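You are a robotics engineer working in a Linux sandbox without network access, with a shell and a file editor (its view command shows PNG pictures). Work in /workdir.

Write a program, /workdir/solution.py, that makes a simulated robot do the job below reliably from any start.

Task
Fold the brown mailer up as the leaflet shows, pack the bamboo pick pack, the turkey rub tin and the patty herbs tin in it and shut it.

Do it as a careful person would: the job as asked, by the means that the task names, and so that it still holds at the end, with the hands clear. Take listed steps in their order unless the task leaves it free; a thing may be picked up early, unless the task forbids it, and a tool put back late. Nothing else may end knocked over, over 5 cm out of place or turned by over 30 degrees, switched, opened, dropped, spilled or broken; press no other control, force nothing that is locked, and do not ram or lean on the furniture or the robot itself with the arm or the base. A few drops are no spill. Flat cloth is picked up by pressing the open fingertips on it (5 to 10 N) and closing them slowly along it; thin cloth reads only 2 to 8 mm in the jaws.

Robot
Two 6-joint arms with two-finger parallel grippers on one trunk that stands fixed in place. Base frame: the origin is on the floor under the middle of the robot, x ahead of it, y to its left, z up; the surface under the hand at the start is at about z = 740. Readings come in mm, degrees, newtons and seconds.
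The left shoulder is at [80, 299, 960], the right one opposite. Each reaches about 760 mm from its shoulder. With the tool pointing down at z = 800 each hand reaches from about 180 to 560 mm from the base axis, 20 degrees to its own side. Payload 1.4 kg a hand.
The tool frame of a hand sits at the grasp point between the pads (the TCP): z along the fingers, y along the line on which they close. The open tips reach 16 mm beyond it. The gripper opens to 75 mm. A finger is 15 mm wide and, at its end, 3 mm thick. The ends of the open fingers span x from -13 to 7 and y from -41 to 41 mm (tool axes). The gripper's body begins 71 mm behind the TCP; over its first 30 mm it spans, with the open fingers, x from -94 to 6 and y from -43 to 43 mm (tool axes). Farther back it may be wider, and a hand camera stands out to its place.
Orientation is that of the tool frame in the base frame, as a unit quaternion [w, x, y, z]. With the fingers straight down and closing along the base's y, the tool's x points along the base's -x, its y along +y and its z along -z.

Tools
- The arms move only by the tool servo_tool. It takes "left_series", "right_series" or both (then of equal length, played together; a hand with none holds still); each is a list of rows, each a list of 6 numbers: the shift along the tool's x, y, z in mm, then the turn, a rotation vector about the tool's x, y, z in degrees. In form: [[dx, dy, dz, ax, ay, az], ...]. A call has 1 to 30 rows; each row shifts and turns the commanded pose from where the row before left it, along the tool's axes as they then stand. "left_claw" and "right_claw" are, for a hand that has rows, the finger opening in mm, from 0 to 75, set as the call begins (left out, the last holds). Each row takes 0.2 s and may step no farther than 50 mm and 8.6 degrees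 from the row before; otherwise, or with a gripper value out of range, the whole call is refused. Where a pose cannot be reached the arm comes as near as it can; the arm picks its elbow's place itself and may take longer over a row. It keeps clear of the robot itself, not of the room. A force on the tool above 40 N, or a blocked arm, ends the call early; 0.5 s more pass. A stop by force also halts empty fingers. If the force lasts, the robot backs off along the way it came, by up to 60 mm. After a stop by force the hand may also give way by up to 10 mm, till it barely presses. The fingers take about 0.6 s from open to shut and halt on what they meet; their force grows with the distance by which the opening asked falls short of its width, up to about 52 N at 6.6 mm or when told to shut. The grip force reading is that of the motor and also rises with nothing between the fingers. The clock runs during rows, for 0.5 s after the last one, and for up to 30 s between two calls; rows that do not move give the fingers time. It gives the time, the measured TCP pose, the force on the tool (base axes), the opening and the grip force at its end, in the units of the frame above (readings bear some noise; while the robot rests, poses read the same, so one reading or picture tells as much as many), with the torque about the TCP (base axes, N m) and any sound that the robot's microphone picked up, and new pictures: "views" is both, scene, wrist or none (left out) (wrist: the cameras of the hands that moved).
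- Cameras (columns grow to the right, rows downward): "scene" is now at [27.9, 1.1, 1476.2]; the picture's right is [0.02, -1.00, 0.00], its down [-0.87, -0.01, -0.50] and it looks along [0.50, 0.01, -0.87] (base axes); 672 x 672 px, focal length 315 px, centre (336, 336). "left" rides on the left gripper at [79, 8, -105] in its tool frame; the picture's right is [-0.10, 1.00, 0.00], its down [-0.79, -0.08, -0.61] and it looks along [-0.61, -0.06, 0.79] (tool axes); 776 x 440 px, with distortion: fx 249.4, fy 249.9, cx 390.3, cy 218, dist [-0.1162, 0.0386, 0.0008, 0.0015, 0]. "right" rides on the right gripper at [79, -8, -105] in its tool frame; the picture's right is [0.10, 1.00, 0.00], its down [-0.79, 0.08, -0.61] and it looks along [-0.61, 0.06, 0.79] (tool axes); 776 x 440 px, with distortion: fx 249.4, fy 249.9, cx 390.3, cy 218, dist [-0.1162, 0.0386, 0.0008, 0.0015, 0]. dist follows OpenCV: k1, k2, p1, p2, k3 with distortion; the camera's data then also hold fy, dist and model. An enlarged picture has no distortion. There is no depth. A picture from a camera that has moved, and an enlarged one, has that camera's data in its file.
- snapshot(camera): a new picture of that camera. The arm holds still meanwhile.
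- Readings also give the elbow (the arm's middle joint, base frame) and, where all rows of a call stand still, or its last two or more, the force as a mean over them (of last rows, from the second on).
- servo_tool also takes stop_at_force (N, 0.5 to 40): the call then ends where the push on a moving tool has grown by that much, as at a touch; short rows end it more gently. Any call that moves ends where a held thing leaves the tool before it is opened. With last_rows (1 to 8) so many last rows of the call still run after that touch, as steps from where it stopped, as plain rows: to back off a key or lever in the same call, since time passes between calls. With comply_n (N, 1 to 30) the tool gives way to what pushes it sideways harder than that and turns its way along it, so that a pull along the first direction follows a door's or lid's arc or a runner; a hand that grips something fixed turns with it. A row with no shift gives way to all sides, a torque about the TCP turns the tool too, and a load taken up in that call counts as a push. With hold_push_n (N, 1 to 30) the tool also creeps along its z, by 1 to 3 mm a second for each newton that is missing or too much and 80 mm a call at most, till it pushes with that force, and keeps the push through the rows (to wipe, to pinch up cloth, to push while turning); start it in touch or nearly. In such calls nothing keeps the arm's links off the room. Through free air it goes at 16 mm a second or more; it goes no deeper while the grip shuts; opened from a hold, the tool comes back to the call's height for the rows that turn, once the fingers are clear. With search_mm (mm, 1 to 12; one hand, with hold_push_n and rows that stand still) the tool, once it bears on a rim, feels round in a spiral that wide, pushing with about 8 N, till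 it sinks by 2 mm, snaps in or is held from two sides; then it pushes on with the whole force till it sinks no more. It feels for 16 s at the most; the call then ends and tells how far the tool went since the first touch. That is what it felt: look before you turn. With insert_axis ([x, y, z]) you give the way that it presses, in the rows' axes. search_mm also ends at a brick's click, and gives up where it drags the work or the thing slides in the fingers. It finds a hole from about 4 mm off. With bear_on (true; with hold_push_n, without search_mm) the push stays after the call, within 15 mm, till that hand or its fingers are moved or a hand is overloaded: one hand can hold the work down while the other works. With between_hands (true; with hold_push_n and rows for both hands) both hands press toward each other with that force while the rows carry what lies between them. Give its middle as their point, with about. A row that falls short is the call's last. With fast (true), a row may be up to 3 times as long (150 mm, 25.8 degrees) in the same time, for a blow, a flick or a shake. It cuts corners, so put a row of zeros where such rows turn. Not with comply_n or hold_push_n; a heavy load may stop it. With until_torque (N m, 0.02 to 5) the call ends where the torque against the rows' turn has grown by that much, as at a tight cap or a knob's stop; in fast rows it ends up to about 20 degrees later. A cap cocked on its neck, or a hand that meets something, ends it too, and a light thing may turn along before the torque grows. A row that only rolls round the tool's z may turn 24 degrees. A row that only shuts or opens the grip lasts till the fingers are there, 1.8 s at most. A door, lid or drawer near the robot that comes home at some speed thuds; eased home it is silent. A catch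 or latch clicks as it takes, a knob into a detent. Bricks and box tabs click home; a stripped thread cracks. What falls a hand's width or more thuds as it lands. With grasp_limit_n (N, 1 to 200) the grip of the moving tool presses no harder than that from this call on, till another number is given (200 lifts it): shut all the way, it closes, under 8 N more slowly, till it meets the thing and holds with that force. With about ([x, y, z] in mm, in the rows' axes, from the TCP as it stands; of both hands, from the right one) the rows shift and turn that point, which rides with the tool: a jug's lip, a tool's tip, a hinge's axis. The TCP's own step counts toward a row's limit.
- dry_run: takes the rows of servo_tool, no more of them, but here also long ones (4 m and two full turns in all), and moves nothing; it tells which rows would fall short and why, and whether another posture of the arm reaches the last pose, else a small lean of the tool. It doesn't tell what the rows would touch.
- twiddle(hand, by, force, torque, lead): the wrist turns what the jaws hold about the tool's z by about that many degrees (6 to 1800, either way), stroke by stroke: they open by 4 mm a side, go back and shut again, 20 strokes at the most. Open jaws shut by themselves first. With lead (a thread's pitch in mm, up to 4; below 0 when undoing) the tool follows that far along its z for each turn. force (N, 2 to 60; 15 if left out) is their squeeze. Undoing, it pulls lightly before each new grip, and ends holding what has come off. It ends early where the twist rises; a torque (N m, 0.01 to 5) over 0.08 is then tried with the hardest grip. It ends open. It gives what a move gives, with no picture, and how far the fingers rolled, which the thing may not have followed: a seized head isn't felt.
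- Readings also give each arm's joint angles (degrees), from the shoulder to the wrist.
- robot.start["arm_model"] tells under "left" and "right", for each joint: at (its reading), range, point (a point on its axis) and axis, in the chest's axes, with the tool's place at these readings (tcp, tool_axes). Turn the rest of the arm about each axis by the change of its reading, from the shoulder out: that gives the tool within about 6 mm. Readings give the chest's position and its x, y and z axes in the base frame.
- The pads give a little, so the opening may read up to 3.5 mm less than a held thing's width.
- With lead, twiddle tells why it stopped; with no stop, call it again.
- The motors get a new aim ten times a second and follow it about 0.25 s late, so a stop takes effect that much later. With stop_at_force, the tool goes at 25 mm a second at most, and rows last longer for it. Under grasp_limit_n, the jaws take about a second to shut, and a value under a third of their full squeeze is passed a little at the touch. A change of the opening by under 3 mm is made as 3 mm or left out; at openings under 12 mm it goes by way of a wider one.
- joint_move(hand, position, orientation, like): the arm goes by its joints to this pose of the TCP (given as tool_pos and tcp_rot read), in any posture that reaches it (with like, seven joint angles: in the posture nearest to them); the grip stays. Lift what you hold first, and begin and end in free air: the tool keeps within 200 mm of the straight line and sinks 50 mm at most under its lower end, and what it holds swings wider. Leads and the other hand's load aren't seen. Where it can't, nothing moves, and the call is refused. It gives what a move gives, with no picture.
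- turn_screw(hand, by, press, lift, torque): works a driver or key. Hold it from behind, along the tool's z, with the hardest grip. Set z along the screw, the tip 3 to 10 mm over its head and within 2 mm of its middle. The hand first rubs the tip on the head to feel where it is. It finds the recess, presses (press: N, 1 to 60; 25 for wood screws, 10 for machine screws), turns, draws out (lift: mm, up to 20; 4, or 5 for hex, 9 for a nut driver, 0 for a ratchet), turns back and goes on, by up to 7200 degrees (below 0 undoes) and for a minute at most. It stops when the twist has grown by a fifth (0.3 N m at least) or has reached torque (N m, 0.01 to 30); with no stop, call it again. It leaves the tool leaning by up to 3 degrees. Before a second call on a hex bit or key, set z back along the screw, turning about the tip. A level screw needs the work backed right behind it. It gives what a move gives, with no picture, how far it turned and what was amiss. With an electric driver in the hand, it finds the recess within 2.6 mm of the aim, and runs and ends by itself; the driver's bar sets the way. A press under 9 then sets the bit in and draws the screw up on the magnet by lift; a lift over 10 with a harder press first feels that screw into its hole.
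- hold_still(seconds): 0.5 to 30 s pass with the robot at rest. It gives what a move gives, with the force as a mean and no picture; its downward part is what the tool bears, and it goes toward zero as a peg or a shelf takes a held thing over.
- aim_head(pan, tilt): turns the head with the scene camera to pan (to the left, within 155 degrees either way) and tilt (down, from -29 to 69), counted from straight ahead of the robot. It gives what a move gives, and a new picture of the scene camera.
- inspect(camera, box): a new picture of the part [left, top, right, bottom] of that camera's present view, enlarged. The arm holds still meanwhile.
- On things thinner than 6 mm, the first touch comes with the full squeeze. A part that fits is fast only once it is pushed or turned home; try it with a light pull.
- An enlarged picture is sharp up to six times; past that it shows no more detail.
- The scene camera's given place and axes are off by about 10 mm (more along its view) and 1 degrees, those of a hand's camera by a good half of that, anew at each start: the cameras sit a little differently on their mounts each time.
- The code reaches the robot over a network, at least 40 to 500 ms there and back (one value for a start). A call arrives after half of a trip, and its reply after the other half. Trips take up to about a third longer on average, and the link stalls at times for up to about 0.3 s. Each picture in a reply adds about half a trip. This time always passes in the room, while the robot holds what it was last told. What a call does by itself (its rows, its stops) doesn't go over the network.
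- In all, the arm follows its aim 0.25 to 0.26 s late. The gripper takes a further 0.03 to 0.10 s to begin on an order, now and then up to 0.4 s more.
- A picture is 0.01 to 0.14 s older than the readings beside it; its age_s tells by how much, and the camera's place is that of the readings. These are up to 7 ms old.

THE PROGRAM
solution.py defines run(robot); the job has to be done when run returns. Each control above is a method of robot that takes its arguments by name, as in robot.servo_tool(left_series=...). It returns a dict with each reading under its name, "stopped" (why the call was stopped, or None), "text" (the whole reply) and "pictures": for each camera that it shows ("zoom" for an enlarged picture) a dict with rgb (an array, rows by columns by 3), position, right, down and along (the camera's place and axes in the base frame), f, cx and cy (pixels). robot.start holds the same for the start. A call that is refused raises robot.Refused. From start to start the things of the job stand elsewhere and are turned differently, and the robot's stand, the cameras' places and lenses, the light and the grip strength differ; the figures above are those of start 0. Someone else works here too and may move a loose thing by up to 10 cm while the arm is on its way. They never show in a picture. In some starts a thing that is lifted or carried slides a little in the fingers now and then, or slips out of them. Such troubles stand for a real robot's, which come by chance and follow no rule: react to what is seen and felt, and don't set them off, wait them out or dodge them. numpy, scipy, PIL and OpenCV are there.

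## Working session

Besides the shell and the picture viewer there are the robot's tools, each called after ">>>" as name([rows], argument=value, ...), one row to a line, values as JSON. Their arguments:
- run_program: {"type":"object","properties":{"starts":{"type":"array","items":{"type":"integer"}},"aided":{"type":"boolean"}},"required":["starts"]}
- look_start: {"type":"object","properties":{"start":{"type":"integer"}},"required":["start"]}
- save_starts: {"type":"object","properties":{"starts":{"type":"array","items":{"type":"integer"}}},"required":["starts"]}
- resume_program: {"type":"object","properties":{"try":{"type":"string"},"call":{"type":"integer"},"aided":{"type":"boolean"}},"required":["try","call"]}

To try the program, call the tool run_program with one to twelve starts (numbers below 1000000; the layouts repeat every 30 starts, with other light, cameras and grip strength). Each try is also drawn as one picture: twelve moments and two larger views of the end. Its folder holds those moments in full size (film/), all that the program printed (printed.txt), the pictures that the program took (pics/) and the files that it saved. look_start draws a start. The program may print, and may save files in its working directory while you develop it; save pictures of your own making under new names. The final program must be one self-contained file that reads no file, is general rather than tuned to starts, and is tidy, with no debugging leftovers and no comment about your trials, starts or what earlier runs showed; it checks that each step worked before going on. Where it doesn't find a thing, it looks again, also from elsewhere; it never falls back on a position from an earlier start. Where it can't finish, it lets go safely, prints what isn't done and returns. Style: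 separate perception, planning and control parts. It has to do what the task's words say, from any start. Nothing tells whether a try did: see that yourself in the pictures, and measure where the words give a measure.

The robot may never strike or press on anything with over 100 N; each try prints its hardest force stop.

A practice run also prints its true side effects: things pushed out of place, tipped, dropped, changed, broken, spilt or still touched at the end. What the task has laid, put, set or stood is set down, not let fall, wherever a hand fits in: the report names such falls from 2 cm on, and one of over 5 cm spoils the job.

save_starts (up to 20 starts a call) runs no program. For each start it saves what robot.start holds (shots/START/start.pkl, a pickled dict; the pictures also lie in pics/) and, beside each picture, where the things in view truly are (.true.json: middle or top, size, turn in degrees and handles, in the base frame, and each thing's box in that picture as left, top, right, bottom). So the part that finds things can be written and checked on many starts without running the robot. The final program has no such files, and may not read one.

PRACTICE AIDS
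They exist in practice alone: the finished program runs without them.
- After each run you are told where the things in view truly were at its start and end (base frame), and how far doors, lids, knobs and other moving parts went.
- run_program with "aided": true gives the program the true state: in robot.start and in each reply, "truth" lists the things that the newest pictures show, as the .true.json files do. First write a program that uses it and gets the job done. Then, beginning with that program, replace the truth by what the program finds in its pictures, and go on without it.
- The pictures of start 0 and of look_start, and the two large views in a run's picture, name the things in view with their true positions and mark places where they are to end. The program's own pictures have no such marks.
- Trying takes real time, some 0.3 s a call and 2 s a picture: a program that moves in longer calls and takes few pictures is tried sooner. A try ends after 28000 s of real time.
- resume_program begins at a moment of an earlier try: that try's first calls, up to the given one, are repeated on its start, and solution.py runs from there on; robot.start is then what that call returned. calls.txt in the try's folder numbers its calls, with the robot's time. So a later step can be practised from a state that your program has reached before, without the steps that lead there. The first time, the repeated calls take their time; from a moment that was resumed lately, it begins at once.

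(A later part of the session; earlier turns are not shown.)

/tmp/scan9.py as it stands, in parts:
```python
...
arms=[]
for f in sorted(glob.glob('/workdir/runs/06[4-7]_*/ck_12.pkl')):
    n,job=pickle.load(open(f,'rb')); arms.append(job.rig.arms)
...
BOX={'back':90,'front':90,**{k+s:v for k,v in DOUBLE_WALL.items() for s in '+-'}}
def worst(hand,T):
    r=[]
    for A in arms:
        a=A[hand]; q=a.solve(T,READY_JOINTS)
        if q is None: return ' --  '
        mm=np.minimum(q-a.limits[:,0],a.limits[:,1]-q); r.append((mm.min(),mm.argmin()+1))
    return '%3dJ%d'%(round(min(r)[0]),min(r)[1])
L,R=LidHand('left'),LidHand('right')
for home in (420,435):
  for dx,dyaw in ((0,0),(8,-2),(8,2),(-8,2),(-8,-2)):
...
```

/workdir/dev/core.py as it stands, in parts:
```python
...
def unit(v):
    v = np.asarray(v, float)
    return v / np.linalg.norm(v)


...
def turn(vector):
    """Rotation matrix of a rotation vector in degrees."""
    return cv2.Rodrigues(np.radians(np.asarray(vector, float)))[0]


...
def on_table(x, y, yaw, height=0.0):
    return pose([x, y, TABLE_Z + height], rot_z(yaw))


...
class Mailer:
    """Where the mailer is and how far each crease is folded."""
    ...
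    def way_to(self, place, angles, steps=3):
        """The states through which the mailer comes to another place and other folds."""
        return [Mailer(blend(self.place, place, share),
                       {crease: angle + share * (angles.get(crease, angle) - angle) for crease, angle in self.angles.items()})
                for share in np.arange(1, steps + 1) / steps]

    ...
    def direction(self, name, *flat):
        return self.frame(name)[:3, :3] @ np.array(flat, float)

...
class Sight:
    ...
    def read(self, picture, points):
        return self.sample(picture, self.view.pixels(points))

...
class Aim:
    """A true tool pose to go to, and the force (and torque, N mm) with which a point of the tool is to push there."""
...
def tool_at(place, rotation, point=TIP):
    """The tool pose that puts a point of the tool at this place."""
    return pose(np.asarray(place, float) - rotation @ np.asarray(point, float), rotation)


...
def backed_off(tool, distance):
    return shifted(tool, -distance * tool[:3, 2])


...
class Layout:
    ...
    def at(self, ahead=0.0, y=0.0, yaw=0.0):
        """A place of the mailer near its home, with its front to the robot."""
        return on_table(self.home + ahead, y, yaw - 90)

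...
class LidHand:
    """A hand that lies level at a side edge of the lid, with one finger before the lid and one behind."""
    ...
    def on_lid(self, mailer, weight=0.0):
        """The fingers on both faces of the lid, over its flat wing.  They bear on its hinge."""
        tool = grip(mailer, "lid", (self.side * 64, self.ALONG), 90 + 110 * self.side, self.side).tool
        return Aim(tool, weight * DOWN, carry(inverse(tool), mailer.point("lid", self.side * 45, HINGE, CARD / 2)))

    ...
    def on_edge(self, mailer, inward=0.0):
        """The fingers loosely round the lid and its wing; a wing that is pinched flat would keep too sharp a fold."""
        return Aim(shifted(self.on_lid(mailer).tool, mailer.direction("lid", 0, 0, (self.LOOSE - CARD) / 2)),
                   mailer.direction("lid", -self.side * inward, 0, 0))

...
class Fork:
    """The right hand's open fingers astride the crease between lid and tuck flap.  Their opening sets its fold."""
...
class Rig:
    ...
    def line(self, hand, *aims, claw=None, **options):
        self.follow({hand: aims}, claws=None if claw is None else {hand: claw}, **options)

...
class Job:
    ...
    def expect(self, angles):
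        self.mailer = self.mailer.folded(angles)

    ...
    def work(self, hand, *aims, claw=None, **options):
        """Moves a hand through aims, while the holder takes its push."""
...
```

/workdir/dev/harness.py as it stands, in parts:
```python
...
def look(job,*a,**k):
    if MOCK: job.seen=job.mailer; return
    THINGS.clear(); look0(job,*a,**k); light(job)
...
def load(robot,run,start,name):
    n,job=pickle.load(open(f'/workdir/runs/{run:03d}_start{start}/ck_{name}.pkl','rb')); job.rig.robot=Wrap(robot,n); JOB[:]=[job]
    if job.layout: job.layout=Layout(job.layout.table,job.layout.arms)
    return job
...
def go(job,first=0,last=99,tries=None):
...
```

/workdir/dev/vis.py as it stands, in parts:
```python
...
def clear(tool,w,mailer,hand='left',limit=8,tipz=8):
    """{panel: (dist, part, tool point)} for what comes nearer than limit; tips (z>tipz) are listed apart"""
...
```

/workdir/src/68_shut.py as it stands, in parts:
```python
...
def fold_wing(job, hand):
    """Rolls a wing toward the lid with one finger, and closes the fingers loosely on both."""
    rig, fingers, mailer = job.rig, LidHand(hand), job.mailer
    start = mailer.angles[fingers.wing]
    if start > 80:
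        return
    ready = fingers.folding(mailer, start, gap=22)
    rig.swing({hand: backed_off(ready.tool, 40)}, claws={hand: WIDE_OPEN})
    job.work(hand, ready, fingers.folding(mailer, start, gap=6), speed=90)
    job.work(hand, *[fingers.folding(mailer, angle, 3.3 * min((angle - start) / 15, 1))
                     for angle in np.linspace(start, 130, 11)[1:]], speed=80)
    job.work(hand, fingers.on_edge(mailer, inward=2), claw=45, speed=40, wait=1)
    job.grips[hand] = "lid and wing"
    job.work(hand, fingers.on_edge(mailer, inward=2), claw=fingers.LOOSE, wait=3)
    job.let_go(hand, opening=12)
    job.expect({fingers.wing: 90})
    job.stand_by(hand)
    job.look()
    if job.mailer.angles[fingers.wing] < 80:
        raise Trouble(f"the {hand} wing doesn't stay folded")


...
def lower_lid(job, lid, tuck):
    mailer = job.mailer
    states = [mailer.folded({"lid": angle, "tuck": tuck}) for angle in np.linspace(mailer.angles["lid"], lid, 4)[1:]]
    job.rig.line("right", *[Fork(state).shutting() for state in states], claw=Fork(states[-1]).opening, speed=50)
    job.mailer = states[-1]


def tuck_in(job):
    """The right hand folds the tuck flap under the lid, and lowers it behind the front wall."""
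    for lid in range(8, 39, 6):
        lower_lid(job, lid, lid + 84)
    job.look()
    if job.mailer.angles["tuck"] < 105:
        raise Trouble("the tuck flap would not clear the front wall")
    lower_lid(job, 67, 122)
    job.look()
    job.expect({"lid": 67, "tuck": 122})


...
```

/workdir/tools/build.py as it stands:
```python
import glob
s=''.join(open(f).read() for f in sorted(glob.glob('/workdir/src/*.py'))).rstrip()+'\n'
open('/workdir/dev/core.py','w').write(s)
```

```bash
cd /workdir && awk '/=== 12/{f=1} f' runs/076_start65/log.txt | sed -E 's/BAM\([^)]*\) //; s/PAT\([^)]*\) //; s/ (F|B)[0-9]+//g; s/t=.*//; s/[a-z_]+>([a-z_]+):[0-9]+/\1/' | cut -c1-140 | grep -v "stand_by\|park\|settle" | head -84
```

```text
=== 12 shut the lid call 459
463 LOOK set_box_free [433.1   0.1] -91.8  L-13 | off 0 a0.89  
465 grip_from_side  r<1,1,0|-0,0,-0|49.9> [430,-10,-93] TUR(38,-12,13) L-13 w-2
468 LOOK grip_from_side [433.  -0.] -91.6  L-13 | off 1 a0.87  
469 grip_from_side  r<0,2,4|-0,-1,-1|49.9> [430,-9,-93] TUR(38,-11,13) L-13 w-2
470 pinch  r<-1,3,4|-0,-1,-1|2.2> [435,-7,-93] TUR(39,-13,14) L-12 w-2
471 stand_lid_up  r<3,8,2|-1,0,-6|2.2> [431,-6,-95] TUR(38,-14,13) L7
474 LOOK stand_lid_up [433.2   4.1] -93.1  L8 | off 15 a0.86  
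475 fold_wing  l<-3,-1,-1|1,0,-0|74.6> [431,-6,-95] TUR(38,-14,13) L7 w-2
476 fold_wing  l<-2,-1,-1|0,-0,-0|74.6> r<3,8,1|-1,0,-6|2.2> [431,-6,-95] TUR(38,-14,13) w-2 L7
477 fold_wing  l<-0,2,2|2,1,0|74.6> r<1,5,2|-4,-2,-6|2.2> [430,-5,-94] TUR(38,-14,13) w-138 L8
478 fold_wing  l<1,-6,-0|3,1,-0|44.8> r<1,7,2|-2,-0,-6|2.2> [431,-4,-95] TUR(38,-15,13) w-133 L7
  !! 479 servo_tool stopped in row 4 (left hand): the held thing left the tool; the commanded pose is now the measured one []
481 fold_wing  l<0,0,0|0,0,0|14.1> r<0,0,0|0,0,0|2.2> [429,-4,-94] TUR(38,-14,13) w-158 L7
Trying to shut the lid: a move was cut short (stopped in row 4 (left hand): the held thing left the tool; the commanded pose is now the meas
482 let_go  l<0,0,0|0,0,0|14.1> r<1,0,-2|-0,0,-5|2.2> 
483 let_go  l<-0,0,-0|0,-0,-0|42.2> r<1,0,-1|-0,0,-5|2.2> [429,-4,-94] TUR(38,-14,13) w-138 L7
484 let_go  l<-1,1,1|0,-0,-0|42.2> r<1,0,-1|-0,0,-5|2.2> [429,-4,-94] TUR(38,-14,13) w-91 L7
486 let_go  r<-1,0,2|0,-0,-0|2.2> [430,-4,-94] TUR(38,-15,13) L7 w-91
487 let_go  r<-1,0,2|0,-0,-0|30.1> [430,-4,-94] TUR(37,-15,13) w-91
488 let_go  r<-0,3,-3|1,-1,1|30.1> 
492 LOOK look_afresh:1829 [432.4   6.5] -92.7  w-91 | off 3 a0.90  
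497 LOOK look_afresh:1832 [432.2   6.3] -92.5  w-92 | off 1 a0.85  
501 LOOK set_box_free [432.5   6.5] -92.7  w-92 | off 1 a0.92  
503 grip_from_side  r<1,0,-0|-0,0,0|50.2> [430,-4,-94] TUR(37,-15,13) w-91
506 LOOK grip_from_side [432.2   6.3] -92.5  w-91 | off 1 a0.89  
507 grip_from_side  r<0,-0,2|-0,-0,-1|50.2> [430,-2,-94] TUR(38,-15,13) w-91
508 pinch  r<-0,-1,2|-0,-0,-1|2.2> [431,-2,-94] TUR(38,-15,13) w-91
509 stand_lid_up  r<2,8,-0|0,-0,-5|2.2> [429,-4,-94] TUR(37,-16,13) L10 w-91
512 LOOK stand_lid_up [430.5   6.1] -93.0  L9 w-91 | off 12 a0.81  
514 grip_from_side  l<0,-1,-1|1,2,0|36.2> [428,-4,-94] TUR(37,-16,13) L10 w-91
517 LOOK grip_from_side [430.1   6.1] -92.9  L9 w-91 | off 1 a0.80  
518 grip_from_side  l<-0,-1,-1|0,-0,-0|36.2> r<1,7,-0|0,-1,-5|2.2> [428,-4,-94] TUR(37,-16,13) L10 w-91
519 pinch  l<-0,-1,-2|-1,-1,-0|2.2> r<1,7,-0|0,-1,-5|2.2> [428,-4,-94] TUR(37,-16,13) L10 T-2 w-91
520 roll_tuck  l<-4,1,0|2,0,-4|2.2> r<-2,4,2|1,-1,1|2.2> [435,-12,-98] TUR(39,-17,13) w-91 T88 L2
521 let_go  r<-1,-0,0|0,-0,0|2.2> l<-4,1,0|2,1,-6|2.2> [435,-12,-98] TUR(39,-17,13) w-91 T88 L3
522 let_go  r<-0,1,1|-0,0,0|30.1> l<-4,1,0|2,1,-6|2.2> [435,-12,-98] TUR(38,-18,13) w+-2 w-91 L3 T88
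523 let_go  r<-1,1,-2|1,-0,1|30.1> l<-4,1,-0|2,1,-6|2.2> [435,-12,-98] TUR(38,-18,13) w-91 T88 L3
527 LOOK roll_tuck [437.4  -2. ] -96.4  L4 T86 w-91 | off 7 a0.85  
528 fold_wing  r<-1,1,-0|0,-0,0|74.9> [435,-12,-98] TUR(39,-18,13) w-91 T88 L4
529 fold_wing  r<-0,-1,-0|0,-0,0|74.9> l<-4,0,-0|2,1,-6|2.2> 
530 fold_wing  r<-2,2,3|-1,1,0|74.9> l<2,-12,-2|4,-0,-6|2.2> [437,-16,-100] TUR(37,-20,13) w+155 w-91 L12 T78
531 fold_wing  r<-4,-5,-0|-1,1,0|45.1> l<0,-6,-2|3,1,-5|2.2> [442,-17,-99] TUR(37,-20,13) w+141 w-91 L12 T78
  !! 532 servo_tool stopped in row 2 (right hand): the held thing left the tool; the commanded pose is now the measured one []
534 fold_wing  r<0,0,0|0,0,0|12.5> l<-0,0,-0|0,0,-0|2.2> [441,-17,-99] TUR(37,-19,13) w+166 w-91 L10 T80
Trying to shut the lid: a move was cut short (stopped in row 2 (right hand): the held thing left the tool; the commanded pose is now the mea
535 let_go  r<0,-0,-0|0,-0,-0|12.5> l<-0,-1,-2|0,0,-4|1.9> 
536 let_go  r<-0,-1,-0|0,-0,0|40.6> l<-0,-1,-2|0,0,-4|1.9> [441,-17,-99] TUR(37,-19,13) w+146 w-91 L10 T80
537 let_go  r<0,-1,-1|0,-0,0|40.6> l<-0,-2,-2|0,0,-4|1.9> [441,-17,-99] TUR(37,-19,13) w-91 w+96 T79 L10
539 let_go  l<1,1,1|-0,-0,0|2.2> [441,-17,-99] TUR(37,-19,13) w-91 T79 L10 w+95
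540 let_go  l<-0,0,6|0,1,-3|30.1> [441,-17,-99] TUR(37,-19,13) w-91 T56 L10 w+95
541 let_go  l<-0,1,-1|-0,-1,3|30.1> [442,20,-97] TUR(37,-19,13) w-91 T51 w+95
545 LOOK look_afresh:1829 [443.7  30.8] -95.4  T53 w+42 w-93 | off 35 a0.79 ERR w+-53 
550 LOOK look_afresh:1832 [443.6  30.5] -95.2  L6 T48 w+80 w-90 | off 1 a0.87 ERR w+-15 
553 LOOK hold_front_wall [443.6  30.4] -95.2  L7 T48 w+80 w-90 | off 0 a0.88 ERR w+-15 
554 approach  r<2,1,-3|0,-0,1|44.5> [442,20,-97] TUR(37,-19,13) w+95 T51 w-91
557 LOOK approach [443.4  30.5] -95.1  L6 T48 w+81 w-91 | off 0 a0.88 ERR w+-14 L+5 
558 hold_front_wall  r<1,-0,-2|0,0,0|44.5> [442,20,-97] TUR(37,-19,13) w+95
559 pinch  r<0,0,-1|0,0,1|2.2> [445,20,-97] TUR(37,-19,13) w+95
560 hold_front_wall  r<1,1,-2|0,-0,-3|2.2> [445,20,-96 t3] TUR(36,-20,15) w+95
561 carry_to  r<-1,1,-3|0,-0,-8|2.2> [420,-5,-91 t4] TUR(36,-20,15) w+95
564 LOOK carry_to [421.6   5.7] -90.0  L5 T50 w+81 w-90 | off 6 a0.72 ERR w+-14 [ 0.4 -0.1 -3.5  0.   3.4 -0.6] 
565 carry_to  r<2,-6,-3|0,0,-9|2.2> [422,-10,-96] TUR(37,-19,13) w+95
568 LOOK carry_to [424.7  -0.5] -94.8  T49 w+81 w-91 | off 12 a0.84 ERR w+-14 
570 grip_from_side  l<-0,-0,-1|-0,-1,-1|36.2> [423,-10,-97] TUR(38,-20,13) w-91 w+95 T51
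573 LOOK grip_from_side [424.7  -0.6] -95.1  T50 w+81 w-90 | off 1 a0.84 ERR w+-14 
574 grip_from_side  l<0,-1,0|-0,-0,-0|36.2> r<2,-6,-3|0,0,-9|2.2> [423,-10,-97] TUR(38,-20,13) w-91 T51 w+95
575 pinch  l<0,-1,1|-0,-0,-1|2.2> r<2,-6,-3|0,0,-9|2.2> [423,-10,-97] TUR(38,-20,13) w-91 T50 w+95
576 roll_tuck  l<0,-4,-0|0,0,-4|1.9> r<2,-5,-2|0,0,-9|2.2> [426,-13,-99] TUR(36,-19,13) w-91 T92 w+95
577 let_go  r<-2,-0,2|0,0,-1|2.2> l<0,-2,0|0,0,-6|2.2> 
578 let_go  r<-2,-0,1|0,0,-0|30.4> l<-0,-2,0|0,0,-6|2.2> 
579 let_go  r<2,1,-1|-0,0,0|30.4> l<0,-2,0|0,0,-6|2.2> [426,-13,-99] TUR(37,-20,13) w-91 T92 w+95
583 LOOK roll_tuck [428.8  -3.3] -97.4  T90 w+83 w-91 | off 4 a0.81 ERR w+-13 
584 fork_tuck  r<2,0,-0|-1,0,-0|74.9> [426,-13,-99] TUR(37,-20,13) w-91 w+95 T92
587 LOOK fork_tuck [428.6  -3.4] -97.5  T90 w+83 w-91 | off 1 a0.86 ERR w+-12 
588 fork_tuck  r<1,0,0|-0,0,-0|74.9> [426,-13,-99] TUR(37,-20,13) T92 w-91 w+95
589 fork_tuck  r<1,1,-1|-0,0,-4|62.4> l<0,-2,2|0,1,-2|2.2> 
590 let_go  l<-0,0,0|0,0,0|2.2> r<1,1,-1|-0,-0,-4|62.4> 
591 let_go  l<-0,-0,1|0,0,0|10.2> r<1,0,-1|-0,0,-3|62.1> 
592 let_go  l<1,1,-2|-1,-0,-1|10.2> r<1,-0,-1|-1,0,-3|62.4> [426,-13,-99] TUR(37,-20,13) T92 w+95 w-91
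594 lower_lid  r<3,-5,-11|1,0,-4|61.8> [427,-13,-99] TUR(37,-19,13) T102 L12 w+95 w-91
595 lower_lid  r<5,-6,-13|0,1,-4|57.0> [425,-14,-99] TUR(36,-19,13) T111 L19 w+95 w-91
596 lower_lid  r<4,-6,-10|0,1,-4|54.1> [425,-14,-99] TUR(37,-19,13) T114 L24 w+95 w-91
597 lower_lid  r<4,-7,-9|-0,1,-4|51.2> [425,-14,-99] TUR(37,-19,13) T118 L30 w+95 w-91
```

```bash
cd /workdir && python3 - <<'EOF'
def sub(path,a,b):
    s=open(path).read(); assert s.count(a)==1,(path,a); open(path,'w').write(s.replace(a,b))
p='src/68_shut.py'
sub(p,'''    """Rolls a wing toward the lid with one finger, and closes the fingers loosely on both."""''',
'''    """Rolls a wing toward the lid with one finger, and closes the fingers loosely on both.

    The wing slides along the finger as they close, which may end that call as a slip; the look decides.
    """''')
sub(p,'''    job.work(hand, fingers.on_edge(mailer, inward=2), claw=fingers.LOOSE, wait=3)
''','''    with suppress(Trouble):
        job.work(hand, fingers.on_edge(mailer, inward=2), claw=fingers.LOOSE, wait=3)
''')
sub(p,'''[fingers.wing] < 80:''','''[fingers.wing] < 68:''')
sub(p,'''    for lid in range(8, 39, 6):
        lower_lid(job, lid, lid + 84)
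''','''    for lid, tuck in ((7, 92), (11, 99), (15, 106), (20, 113), (25, 120), (30, 126), (35, 132)):
        lower_lid(job, lid, tuck)
''')
sub(p,'''["tuck"] < 105''','''["tuck"] < 108''')
sub(p,'''    lower_lid(job, 67, 122)
    job.look()
    job.expect({"lid": 67, "tuck": 122})''','''    lower_lid(job, 67, 132)
    job.look()
    job.expect({"lid": 67, "tuck": 132})''')
EOF
python3 tools/build.py; CHECK=1 CL=5 python3 tools/mock.py 13 1 12 2>&1 | grep "tuck_in\|hand_lid" | cut -c1-200; cat > solution.py <<'EOF'
import sys; sys.path.insert(0,'/workdir/dev')
from harness import *
stand0=core.stand_lid_up
def stand(job):
    stand0(job); R=LidHand('right'); at=job.layout.at
    for y in (-15,15,-15,15,-15,15,-15,15,-15,5):
        states=job.mailer.way_to(at(y=y,yaw=-2),{}); d=(states[-1].place-job.mailer.place)[:3,3]; f=d/np.linalg.norm(d)
        aims=[R.on_lid(s,3) for s in [job.mailer]+states]
        job.rig.line('right',aims[0],*[Aim(a.tool,a.force+f,a.point) for a in aims[1:]],aims[-1],speed=60); job.mailer=states[-1]
    job.look()
core.stand_lid_up=stand
@quiet
def run(robot):
    go(load(robot,67,43,12),12,tries=3)
EOF
```

```text
269 shut:2619>fold_lid_down:2589>tuck_in:2557>lower_lid:2550 r:lid=3f-
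270 shut:2619>fold_lid_down:2589>tuck_in:2557>lower_lid:2550 r:lid=3f-
271 shut:2619>fold_lid_down:2589>tuck_in:2557>lower_lid:2550 r:lid=2f-
272 shut:2619>fold_lid_down:2589>tuck_in:2557>lower_lid:2550 r:lid=1f-
273 shut:2619>fold_lid_down:2589>tuck_in:2557>lower_lid:2550 r:lid=1f- r:wing+=5f-
274 shut:2619>fold_lid_down:2589>tuck_in:2557>lower_lid:2550 r:lid=-0f- r:wing+=2f-
275 shut:2619>fold_lid_down:2589>tuck_in:2557>lower_lid:2550 r:lid=-2f- r:tuck=2f- r:wing+=1f-
276 shut:2619>fold_lid_down:2589>tuck_in:2561>lower_lid:2550 r:lid=-1f- r:tuck=2f- r:wing+=3f-
278 shut:2619>fold_lid_down:2590>hand_lid_over:2570 r:lid=0f- r:tuck=3f-
279 shut:2619>fold_lid_down:2590>hand_lid_over:2573>let_go:1893 r:lid=0f- r:tuck=3f-
280 shut:2619>fold_lid_down:2590>hand_lid_over:2573>let_go:1895 r:lid=2f- r:tuck=5f-
281 shut:2619>fold_lid_down:2590>hand_lid_over:2573>let_go:1898 r:lid=2f- r:tuck=4f-
```

>>> resume_program(try="067_start43", call=429, aided=true)

```text
start 43: the program ran to its end; ended at 866 s after 158 calls; force stops 0; side effects: none; picture: runs/077_start43/film.png
truly, at the start (base frame, mm): brown mailer middle [385.0, 28.0, 741.0], turned -110.0 degrees; bamboo pick pack middle [477.0, -376.0, 749.0], turned -66.0 degrees; brown mailer inside top [389.0, 27.0, 743.0], turned -110.0 degrees; turkey rub tin middle [453.0, 363.0, 750.0], turned 59.0 degrees; patty herbs tin middle [554.0, 234.0, 750.0], turned 90.0 degrees; brown mailer left front ear middle [344.0, 170.0, 741.0], turned to -0.0 degrees (shut 90.0, open 0.0); brown mailer left wall top middle [440.0, 183.0, 741.0], turned to 0.0 degrees (shut 90.0, open 0.0); brown mailer left outer wall middle [429.0, 151.0, 741.0], turned to -0.0 degrees (shut 90.0, open 0.0); brown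 mailer left inner wall middle [452.0, 216.0, 741.0], turned to 0.0 degrees (shut 90.0, open 0.0); brown mailer right wall top middle [330.0, -127.0, 741.0], turned to 0.0 degrees (shut 90.0, open 0.0); brown mailer right inner wall middle [319.0, -160.0, 741.0], turned to 0.0 degrees (shut 90.0, open 0.0); brown mailer right outer wall middle [342.0, -94.0, 741.0], turned to -0.0 degrees (shut 90.0, open 0.0); brown mailer right front ear middle [263.0, -56.0, 741.0], turned to -0.0 degrees (shut 90.0, open 0.0); brown mailer front wall middle [302.0, 57.0, 741.0], turned to 0.0 degrees (shut 90.0, open 0.0); brown mailer right back ear middle [427.0, -114.0, 741.0], turned to 0.0 degrees (shut 90.0, open 0.0); brown mailer left back ear middle [507.0, 112.0, 741.0], turned to 0.0 degrees (shut 90.0, open 0.0)
truly, at the end (base frame, mm): brown mailer middle [575.0, 57.0, 741.0], turned -74.0 degrees; bamboo pick pack middle [599.0, 72.0, 752.0], turned 109.0 degrees; brown mailer inside top [579.0, 58.0, 743.0], turned -74.0 degrees; turkey rub tin middle [560.0, 9.0, 753.0], turned 62.0 degrees; patty herbs tin middle [541.0, 87.0, 753.0], turned 118.0 degrees; brown mailer left lid wing middle [552.0, 141.0, 829.0], turned to 88.1 degrees (shut 90.0, open 0.0); brown mailer left wall top middle [548.0, 148.0, 805.0], turned to 80.8 degrees (shut 90.0, open 0.0); brown mailer left front ear middle [518.0, 139.0, 772.0], turned to 89.5 degrees (shut 90.0, open 0.0); brown mailer left outer wall middle [547.0, 151.0, 773.0], turned to 89.6 degrees (shut 90.0, open 0.0); brown mailer left inner wall middle [549.0, 144.0, 775.0], turned to 98.4 degrees (shut 90.0, open 0.0)
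truly, parts that move: brown mailer left front ear turns from 90 (shut) to 0 (open) degrees: -0 at the start, -0 to 89.5 on the way, 89.5 at the end; brown mailer left wall top turns from 90 (shut) to 0 (open) degrees: 0 at the start, 0 to 80.8 on the way, 80.8 at the end; brown mailer left outer wall turns from 90 (shut) to 0 (open) degrees: -0 at the start, -0 to 89.6 on the way, 89.6 at the end; brown mailer left inner wall turns from 90 (shut) to 0 (open) degrees: 0 at the start, 0 to 99 on the way, 98.4 at the end; brown mailer right wall top turns from 90 (shut) to 0 (open) degrees: 0 at the start, 0 to 81.3 on the way, 81.3 at the end; brown mailer right inner wall turns from 90 (shut) to 0 (open) degrees: 0 at the start, 0 to 98.5 on the way, 97.9 at the end; brown mailer right outer wall turns from 90 (shut) to 0 (open) degrees: -0 at the start, -0 to 90.4 on the way, 89.6 at the end; brown mailer right front ear turns from 90 (shut) to 0 (open) degrees: -0 at the start, -0 to 89.5 on the way, 89.5 at the end
FAILED 12 shut the lid
```

```bash
cd /workdir && cat > tools/lid.sh <<'EOF'
awk '/=== 12/{f=1} f' $1/log.txt | sed -E 's/BAM\([^)]*\) //; s/ (F|B)[0-9]+//g; s/t=.*//; s/[a-z_]+>([a-z_]+):[0-9]+/\1/' | cut -c1-${2:-150} | grep -v "stand_by\|park\|settle"
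EOF
sh tools/lid.sh runs/077_start43 | grep -v "fold_wing\|let_go\|grip_from\|pinch" | tail -52
```

```text
=== 12 shut the lid call 429
433 LOOK set_box_free [427.6 -14.7] -90.9  L-12 | off 0 a0.92  
442 stand_lid_up  r<6,-1,-2|-3,1,-7|2.1> [430,9,-92] TUR(39,-16,13) PAT(-33,-15,13) L5 w-2
445 LOOK stand_lid_up [424.2   2.8] -92.4  L7 | off 5 a0.84  
446 stand  r<-0,-3,-0|-1,0,-4|2.1> [426,-4,-91] TUR(37,-18,13) PAT(-35,-18,13) L6 w-2
447 stand  r<5,-5,-1|-4,2,-5|2.1> [424,19,-92] TUR(37,-21,13) PAT(-35,-21,13) L5 w-2
448 stand  r<0,-4,-0|-2,1,-3|2.1> [424,-3,-91] TUR(36,-22,13) PAT(-35,-22,13) L5 w-2
449 stand  r<4,-5,-1|-3,1,-5|2.1> [425,20,-92] TUR(37,-23,13) PAT(-35,-23,13) L6 w-2
450 stand  r<-1,-5,-0|-1,1,-3|2.1> [423,-3,-91] TUR(36,-23,13) PAT(-36,-23,13) L6 w-2
451 stand  r<7,-3,-1|-4,1,-5|2.1> [427,17,-92] TUR(36,-28,13) PAT(-36,-28,13) L5 w-2
452 stand  r<-0,-3,-0|-1,1,-3|2.1> [425,-3,-91] TUR(36,-28,13) PAT(-37,-29,13) L6 w-2
453 stand  r<8,-2,-1|-5,2,-5|2.1> [428,17,-92] TUR(37,-29,13) PAT(-35,-28,13) L6 w-2
454 stand  r<0,-3,-1|-1,0,-3|2.1> [425,-3,-91] TUR(37,-28,13) PAT(-36,-28,14) L6 w-2
455 stand  r<4,-5,-1|-3,1,-4|2.1> [425,11,-92] TUR(37,-28,13) PAT(-35,-29,13) L6 w-2
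458 LOOK stand [418.7   4.9] -92.2  L8 T-4 | off 2 a0.82  
478 roll_tuck  l<-1,-0,-1|0,-0,-4|1.9> r<2,1,0|-1,-0,-0|2.1> [440,4,-96] TUR(36,-28,13) PAT(-36,-29,13) w-88 T90
485 LOOK roll_tuck [434.1  -2.2] -96.5  T88 w-88 | off 4 a0.84  
498 fork_tuck  r<3,-1,1|-2,0,-0|74.5> [441,2,-97] TUR(36,-29,13) PAT(-37,-29,13) w-88 w+88 T86 L4
502 LOOK fork_tuck [434.5  -3.8] -97.9  T85 w+91 w-88 | off 0 a0.85  
503 fork_tuck  r<-0,-1,1|-1,0,-0|74.5> [441,2,-97] TUR(36,-29,13) PAT(-37,-29,13) T86 w-88 L4 w+88
504 fork_tuck  r<-0,-0,-2|-1,0,-3|65.5> l<1,-4,0|0,1,-2|1.9> [441,2,-97] TUR(36,-29,13) PAT(-37,-29,13) T86 w-88 L5 w+88
509 lower_lid  r<2,-6,-7|-1,1,-5|62.5> [441,2,-98] TUR(36,-28,13) PAT(-36,-29,13) T90 L14 w+88 w-88
510 lower_lid  r<2,-8,-8|-1,1,-5|58.8> [441,2,-98] TUR(36,-28,13) PAT(-36,-29,13) T98 L20 w+88 w-88
511 lower_lid  r<4,-9,-8|-2,1,-5|54.1> [440,2,-98] TUR(36,-28,13) PAT(-36,-28,13) T104 L26 w+88 w-88
512 lower_lid  r<3,-12,-8|-2,1,-5|49.4> [440,2,-98] TUR(36,-28,13) PAT(-36,-29,13) T110 L32 w+88 w-88
513 lower_lid  r<3,-13,-9|-2,2,-5|45.8> [440,2,-98] TUR(36,-28,13) PAT(-36,-29,13) T116 L38 w+88 w-88
514 lower_lid  r<3,-14,-9|-3,3,-6|42.1> [439,2,-98] TUR(36,-27,13) PAT(-36,-28,13) T122 L43 w+88 w-88
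515 lower_lid  r<2,-11,-8|-4,4,-7|37.6> [441,3,-98] TUR(36,-28,13) PAT(-36,-29,13) T129 L46 w+88 w-88
518 LOOK tuck_in [434.4  -3.6] -98.9  L45 T128 w+91 w-89 | off 2 a0.82  
519 lower_lid  r<2,-6,-4|-2,4,-4|37.5> [444,3,-99] TUR(37,-29,13) PAT(-37,-29,13) T124 L72 w+89 w-89
522 LOOK tuck_in [437.5  -3. ] -99.6  L71 T138 w+91 w-89 | off 4 a0.84 ERR T+14 
523 hand_lid_over  l<1,-4,-1|-0,0,0|0.0> [444,3,-99] TUR(37,-29,13) PAT(-37,-29,13) T124 L72 w+89 w-89
524 hand_lid_over  l<-0,-4,-4|-0,-0,-1|0.0> r<2,-7,-2|-4,6,-4|37.2> [446,5,-98] TUR(37,-29,13) PAT(-36,-28,13) T122 L72 w+89 w-89
Trying to shut the lid: the right hand can't reach [373. -50. 829.]
While letting go: the right hand can't reach [353. -66. 854.]
534 LOOK look_afresh:1829 [491.1 -75.2] -86.0  L62 T124 w+50 w-74 | off 114 a0.37 ERR w+-38 T+49 L+18 [-34.7  -2.   -0.    0.1  -0.    0.1] 
535 LOOK look_afresh:1829 [527.9 -72.7] -85.7  L42 T75 w+107 w-90 | off 138 a0.85 ERR w++19 
540 LOOK look_afresh:1832 [527.5 -72.7] -85.5  L41 T75 w+113 w-85 | off 1 a0.86 ERR w++24 
543 LOOK hold_front_wall [527.6 -72.5] -85.4  L41 T75 w+113 w-85 | off 0 a0.88 ERR w++24 
544 approach  r<3,-1,-0|-0,0,-0|44.5> [534,-65,-85] TUR(38,-28,13) PAT(-38,-25,13) w+92 T75 L43 w-88
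547 LOOK approach [527.3 -71.1] -85.6  L42 T76 w+112 w-85 | off 2 a0.86 ERR w++21 
548 hold_front_wall  r<0,19,24|-2,1,-8|44.4> [554,-14,-81] TUR(39,-27,13) PAT(-38,-25,13) w+88 T74 L45 w-88
Trying to shut the lid: the right hand missed the panel 'front'
562 LOOK look_afresh:1829 [554.4 -28. ] -80.4  L44 T70 w+99 w-56 | off 60 a0.55 ERR w--32 w++10 [  4.9 -15.8   0.   -0.1   0.    0.3] 
563 LOOK look_afresh:1829 [552.2 -12.1] -80.1  L42 T73 w+87 w-90 | off 74 a0.84  
568 LOOK look_afresh:1832 [552.  -12.1] -79.9  L40 T76 w+88 w-99 | off 1 a0.62 ERR w-+10 
571 LOOK hold_front_wall [552.5 -11.7] -79.7  L40 T76 w+88 w-99 | off 1 a0.78 ERR w-+11 
572 approach  r<3,-1,-1|-0,0,-0|45.0> [557,-3,-80] TUR(40,-28,13) PAT(-38,-26,13) w+91 T74 L43 w-88
575 LOOK approach [551.4 -10.3] -80.2  L40 T77 w+88 w-99 | off 3 a0.87 ERR w-+11 
576 hold_front_wall  r<5,14,25|-2,1,-7|44.9> [572,41,-76] TUR(40,-27,13) PAT(-39,-24,13) w+88 T73 L48 w-88
Trying to shut the lid: the right hand missed the panel 'front'
FAILED 12 shut the lid
```

```bash
cd /workdir && cat src/22_arm.py | sed -n 1,139p; grep -E "^ *(51[0-9]|52[0-9]) " runs/077_start43/calls.txt | head -3 | cut -c1-300
```

```text
# ======================================================================================
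# Models: the arms
# ======================================================================================

JOINTS = [0, 1, 3, 4, 5, 6]
TIP = np.array([0.0, 0.0, 16.0])
PADS = np.array([[0.0, 0.0, 14.0], [0.0, 0.0, -2.0], [-10.0, 0.0, 4.0]])
WIDE_OPEN = 75.0
POINTING_DOWN = np.diag([-1.0, 1.0, -1.0])
JOINT_STIFFNESS = np.array([80.0, 80.0, 80.0, 10.0, 10.0, 10.0])
READY_JOINTS = np.array([20.0, 25.0, 105.0, 30.0, 90.0, 0.0])
FRICTION_LEAD = np.array([0.12, 0.26, 0.17, 0.11, 0.15, 0.14])


def read_pose(reply, hand):
    w, x, y, z = reply[hand + "_tcp_rot"]
    return pose(reply[hand + "_tool_pos"], Rotation.from_quat([x, y, z, w]).as_matrix())


def read_joints(reply, hand):
    return np.array(reply[hand + "_joint angles"], float)[JOINTS]


def _block(xs, ys, zs):
    return np.array([(x, y, z) for x in xs for y in ys for z in zs], float)


def _rod(start, end, radius):
    ball = np.array([unit(corner) for corner in _block(*[(-1, 0, 1)] * 3) if corner.any()])
    return np.vstack([start + radius * ball, end + radius * ball])


def hand_parts(opening):
    """Convex pieces that enclose a hand (tool frame): its fingers, their rail, the motor and the camera."""
    gap = opening / 2
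    fingers = [np.vstack([_block((-9, 7), (gap - 1, gap + 5), [17]), _block((-96, 8), (gap - 1, gap + 29), [-71])]) * [1, side, 1]
               for side in (-1, 1)]
    return fingers + [_block((-97, 9), (-56, 56), (-108, -69)), _rod([-44, 0, -135], [-44, 0, -215], 46),
                      _rod([0, 0, -125], [80, 0, -120], 14), _rod([85, 0, -112], [85, 0, -112], 32)]


class ArmModel:
    """Kinematics of one arm: as its motors read it, and as it truly stands.

    The true pose adds joint offsets, sag under the arm's weight and a shift of its foot.
    These, with the seat of the hand camera, are the `errors` that the calibration finds.
    """

    SPREAD = np.r_[[2, 2.5, 2.5, 5, 3, 3], [0.15, 0.25, 1.0, 1.0], [3, 3, 3, 0.5, 0.5, 0.5], [5, 5, 5, 0.6, 0.6, 0.6]]

    def __init__(self, description, chest, camera_seat):
        self.zero = np.array(description["at"], float)[JOINTS]
        self.limits = np.array(description["range"], float)[JOINTS]
        self.points = np.array(description["point"], float)[JOINTS] + chest
        self.axes = np.array([unit(description["axis"][joint]) for joint in JOINTS])
        self.tool = pose(np.array(description["tcp"]) + chest,
                         Rotation.from_matrix(np.array(description["tool_axes"]).T).as_matrix())
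        self.camera_seat = camera_seat
        self.errors = np.zeros(len(self.SPREAD))

    def chain(self, joints):
        """Tool pose, and a point and the axis of each joint, at these readings."""
        rotation, shift = np.eye(3), np.zeros(3)
        points, axes = np.empty((6, 3)), np.empty((6, 3))
        for i in range(6):
            points[i], axes[i] = rotation @ self.points[i] + shift, rotation @ self.axes[i]
            rotation = rotation @ turn(self.axes[i] * (joints[i] - self.zero[i]))
            shift = points[i] - rotation @ self.points[i]
        return pose(shift, rotation) @ self.tool, points, axes

    def as_read(self, joints):
        return self.chain(joints)[0]

    def jacobian(self, joints, point=(0, 0, 0)):
        tool, points, axes = self.chain(joints)
        return np.vstack([np.cross(axes, carry(tool, point) - points).T, axes.T])

    def weight_torques(self, joints):
        """Torques (N m) of the arm's own weight on joints 2 to 5."""
        tool, points, axes = self.chain(joints)
        centres = np.array([(points[1] + points[2]) / 2, (points[2] + points[3]) / 2, points[4], points[5],
                            carry(tool, [-35, 0, -95])])
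        weights = np.array([1.3, 1.0, 0.45, 0.4, 0.7]) * 9.81e-3
        arms = [weights[i - 1:] @ (centres[i - 1:] - points[i]) for i in range(1, 5)]
        return np.array([axis[1] * arm[0] - axis[0] * arm[1] for axis, arm in zip(axes[1:5], arms)])

    def truly(self, joints, errors=None, torques=None):
        errors = self.errors if errors is None else errors
        bent = joints + errors[:6]
        bent[1:5] += errors[6:10] * (self.weight_torques(joints) if torques is None else torques)
        foot = pose(errors[10:13]) @ about(self.points[0], turn(errors[13:16]))
        return foot @ self.as_read(bent)

    def body(self, joints, opening):
        """Convex pieces that enclose the hand and the arm (base frame)."""
        tool, (read, points, _) = self.truly(joints), self.chain(joints)
        wrist = carry(tool @ inverse(read), points[3:5])
        links = [_rod(points[1], points[2], 62), _rod(points[2], wrist[0], 58), _rod(wrist[0], wrist[1], 62)]
        return [carry(tool, part) for part in hand_parts(opening)] + links

    def seat(self, errors=None):
        """Pose of the hand camera in the tool frame."""
        return self.camera_seat @ twist((self.errors if errors is None else errors)[16:22])

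    def solve(self, goal, joints, forward=None):
        """Joint readings near `joints` that bring the tool to the goal, or None."""
        forward = forward or self.truly
        joints = np.array(joints, float)
        scale = np.array([1, 1, 1, 200, 200, 200.0])
        for _ in range(40):
            miss = difference(goal, forward(joints))
            miss = np.r_[miss[:3], np.radians(miss[3:])] * scale
            if np.linalg.norm(miss) < 0.05:
                return joints
            jacobian = self.jacobian(joints) * scale[:, None]
            step = np.degrees(np.linalg.solve(jacobian.T @ jacobian + 25 * np.eye(6), jacobian.T @ miss))
            joints += step * min(1.0, 20 / np.abs(step).max())
        return None

    def margin(self, joints):
        """How far the joint nearest to its limit is from it."""
        return min((joints - self.limits[:, 0]).min(), (self.limits[:, 1] - joints).min())

    def ease(self, tool):
        """The joints' margin at a tool pose; below 0 if the pose is out of reach or the camera meets the trunk."""
        joints = self.solve(tool, READY_JOINTS)
        camera = carry(tool, [90, 0, -115])
        return -1.0 if joints is None or (camera[0] < 180 and camera[2] < 950) else self.margin(joints)

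    def bearing(self, place):
        """Heading and distance of a place from the shoulder."""
        offset = place[:2] - self.points[0][:2]
        return np.degrees(np.arctan2(offset[1], offset[0])), np.linalg.norm(offset)

    def yield_to(self, joints, force, point, torque=(0, 0, 0)):
        """How far the soft joints' aim must lead them for a point of the tool to push with this force."""
        return np.degrees(self.jacobian(joints, point).T @ np.r_[force, torque] / 1000 / JOINT_STIFFNESS)


510 759.9 s servo_tool
511 761.2 s servo_tool
512 762.5 s servo_tool
```

```bash
cd /workdir && cat > /tmp/j.py <<'EOF'
import sys,glob,pickle,os; sys.path.insert(0,'/workdir/dev'); os.chdir('/tmp')
import harness; from harness import *
from builtins import print
for run in ['077_start43']+[os.path.basename(p) for p in sorted(glob.glob('/workdir/runs/076_*'))]:
    print(run)
    for f in sorted(glob.glob(f'/workdir/runs/{run}/look_*.pkl')):
        d=pickle.load(open(f,'rb'))
        if 'tuck_in' in d['where']: print('  ',f[-7:],d['joints']['right'])
print(d['arms']['right'].limits.T)
EOF
python3 /tmp/j.py
```

```text
077_start43
   518.pkl [ 29.5  17.3 136.2 -33.9  62.2 -25.5]
   522.pkl [ 43.5  37.1 151.5 -85.6  88.6 -42.3]
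076_start60
   551.pkl [ 28.9  18.9 132.3 -26.2  59.9 -32.5]
   555.pkl [ 40.6  32.2 147.6 -72.1  83.5 -46.2]
076_start61
   524.pkl [ 29.5  17.3 134.6 -28.8  61.4 -30.1]
   528.pkl [ 42.3  31.2 150.2 -74.9  86.3 -44. ]
076_start62
   509.pkl [ 29.1  19.  133.5 -25.5  62.4 -30. ]
   513.pkl [ 40.9  32.6 148.7 -70.5  85.5 -44.6]
076_start63
   472.pkl [ 25.9  18.6 133.3 -23.1  59.6 -31.7]
   476.pkl [ 37.4  32.1 149.3 -68.7  82.5 -46.2]
076_start65
   602.pkl [ 25.8  17.8 132.9 -22.   59.7 -27.3]
   606.pkl [ 39.3  31.7 152.4 -72.3  84.7 -43.1]
076_start69
   488.pkl [ 27.5  17.6 134.7 -27.4  57.3 -29.4]
   492.pkl [ 39.6  31.3 150.9 -74.   81.2 -43.6]
[[-148.  -88.    2.  -88.    2. -118.]
 [ 173.  118.  175.   88.  178.  118.]]
```

```bash
cd /workdir && cat > /tmp/scan11.py <<'EOF'
src=open('/tmp/scan9.py').read().split("for home in")[0].replace("06[4-7]_*","0[67][4-7]_*")
exec(src)
print(len(arms))
def aim(m,lean,skew=6,tilt=0):
    Fork.SKEW=skew; f=Fork(m); across,crease=unit(f.front-f.rear),m.direction('lid',1,0,0)
    across=turn(crease*tilt)@across
    into=unit(np.cross(crease,across)); along=cos(lean)*into-sin(lean)*np.cross(across,into)
    return tool_at(f.middle,np.c_[np.cross(across,along),across,along],f.EDGE),f.opening
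for yaw,dx in ((-98,12),(-100,20),(-95,12)):
  print('yaw',yaw,dx)
  for T,L in ((122,67),(132,67),(132,63)):
    for skew in (6,10):
      o=[]
      for lean in (36,44,52,60,68):
        m=Mailer(on_table(425+dx,-4,yaw),{**BOX,'lid':L,'tuck':T,'wing+':89,'wing-':89}); Tl,w=aim(m,lean,skew)
        c=clear(Tl,w,m,'right',limit=6); o.append(worst('right',Tl)+'/'+worst('right',backed_off(Tl,75))+' c%2d'%min([v[0] for k,v in c.items() if '@' not in k]+[6]))
      print(T,L,skew,*o,sep=' | ')
EOF
python3 /tmp/scan11.py
```

```text
21
yaw -98 12
122 | 67 | 6 |  35J3/ 23J3 c 1 |  29J3/ 15J3 c 1 |  18J4/  9J3 c 0 |   3J4/ -4J4 c 0 | -12J4/-25J4 c-1
122 | 67 | 10 |  34J3/ 21J3 c 1 |  24J4/ 13J3 c 0 |   8J4/  2J4 c 0 |  -9J4/-25J4 c-1 | -24J4/-47J4 c-1
132 | 67 | 6 |  33J3/ 19J3 c 1 |  22J4/ 12J3 c 0 |   7J4/  1J4 c 0 |  -8J4/-22J4 c-1 | -21J4/-40J4 c-1
132 | 67 | 10 |  30J4/ 18J3 c 0 |  13J4/ 10J4 c-1 |  -4J4/-17J4 c-1 | -20J4/-42J4 c-1 | -34J4/-59J4 c-4
132 | 63 | 6 |  35J3/ 23J3 c 1 |  29J3/ 15J3 c 0 |  15J4/  9J3 c 0 |   0J4/ -9J4 c-1 | -14J4/-30J4 c-1
132 | 63 | 10 |  34J3/ 21J3 c 0 |  22J4/ 13J3 c-1 |   4J4/ -3J4 c-1 | -12J4/-31J4 c-1 | -27J4/-51J4 c-1
yaw -100 20
122 | 67 | 6 |  37J3/ 25J3 c 1 |  31J3/ 17J3 c 1 |  19J4/ 11J3 c 0 |   4J4/ -4J4 c 0 | -11J4/-25J4 c-1
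122 | 67 | 10 |  36J3/ 23J3 c 1 |  26J4/ 15J3 c 0 |   9J4/  3J4 c 0 |  -7J4/-23J4 c-1 | -23J4/-45J4 c-1
132 | 67 | 6 |  35J3/ 21J3 c 1 |  23J4/ 14J3 c 0 |   8J4/  2J4 c 0 |  -6J4/-21J4 c-1 | -20J4/-39J4 c-1
132 | 67 | 10 |  31J4/ 20J3 c 0 |  14J4/ 12J4 c-1 |  -2J4/-15J4 c-1 | -18J4/-39J4 c-1 | -32J4/-56J4 c-4
132 | 63 | 6 |  37J3/ 25J3 c 1 |  31J3/ 16J3 c 0 |  16J4/ 10J3 c 0 |   1J4/ -8J4 c-1 | -13J4/-29J4 c-1
132 | 63 | 10 |  36J3/ 23J3 c 0 |  23J4/ 15J3 c-1 |   6J4/ -2J4 c-1 | -11J4/-28J4 c-1 | -26J4/-49J4 c-1
yaw -95 12
122 | 67 | 6 |  34J3/ 22J3 c 1 |  29J3/ 15J3 c 1 |  18J4/ 10J3 c 0 |   4J4/ -2J4 c 0 | -10J4/-22J4 c-1
122 | 67 | 10 |  33J3/ 20J3 c 1 |  23J4/ 12J3 c 0 |   7J4/  1J4 c 0 |  -9J4/-24J4 c-1 | -24J4/-45J4 c-1
132 | 67 | 6 |  32J3/ 18J3 c 1 |  21J4/ 11J3 c 0 |   7J4/  1J4 c 0 |  -7J4/-20J4 c-1 | -20J4/-37J4 c-1
132 | 67 | 10 |  28J4/ 16J3 c 0 |  12J4/  8J4 c-1 |  -5J4/-19J4 c-1 | -20J4/-42J4 c-1 | -34J4/-58J4 c-4
132 | 63 | 6 |  34J3/ 22J3 c 1 |  29J3/ 14J3 c 0 |  15J4/  9J3 c 0 |   1J4/ -7J4 c-1 | -13J4/-27J4 c-1
132 | 63 | 10 |  33J3/ 20J3 c 0 |  21J4/ 12J3 c-1 |   4J4/ -4J4 c-1 | -12J4/-30J4 c-1 | -27J4/-50J4 c-1
```

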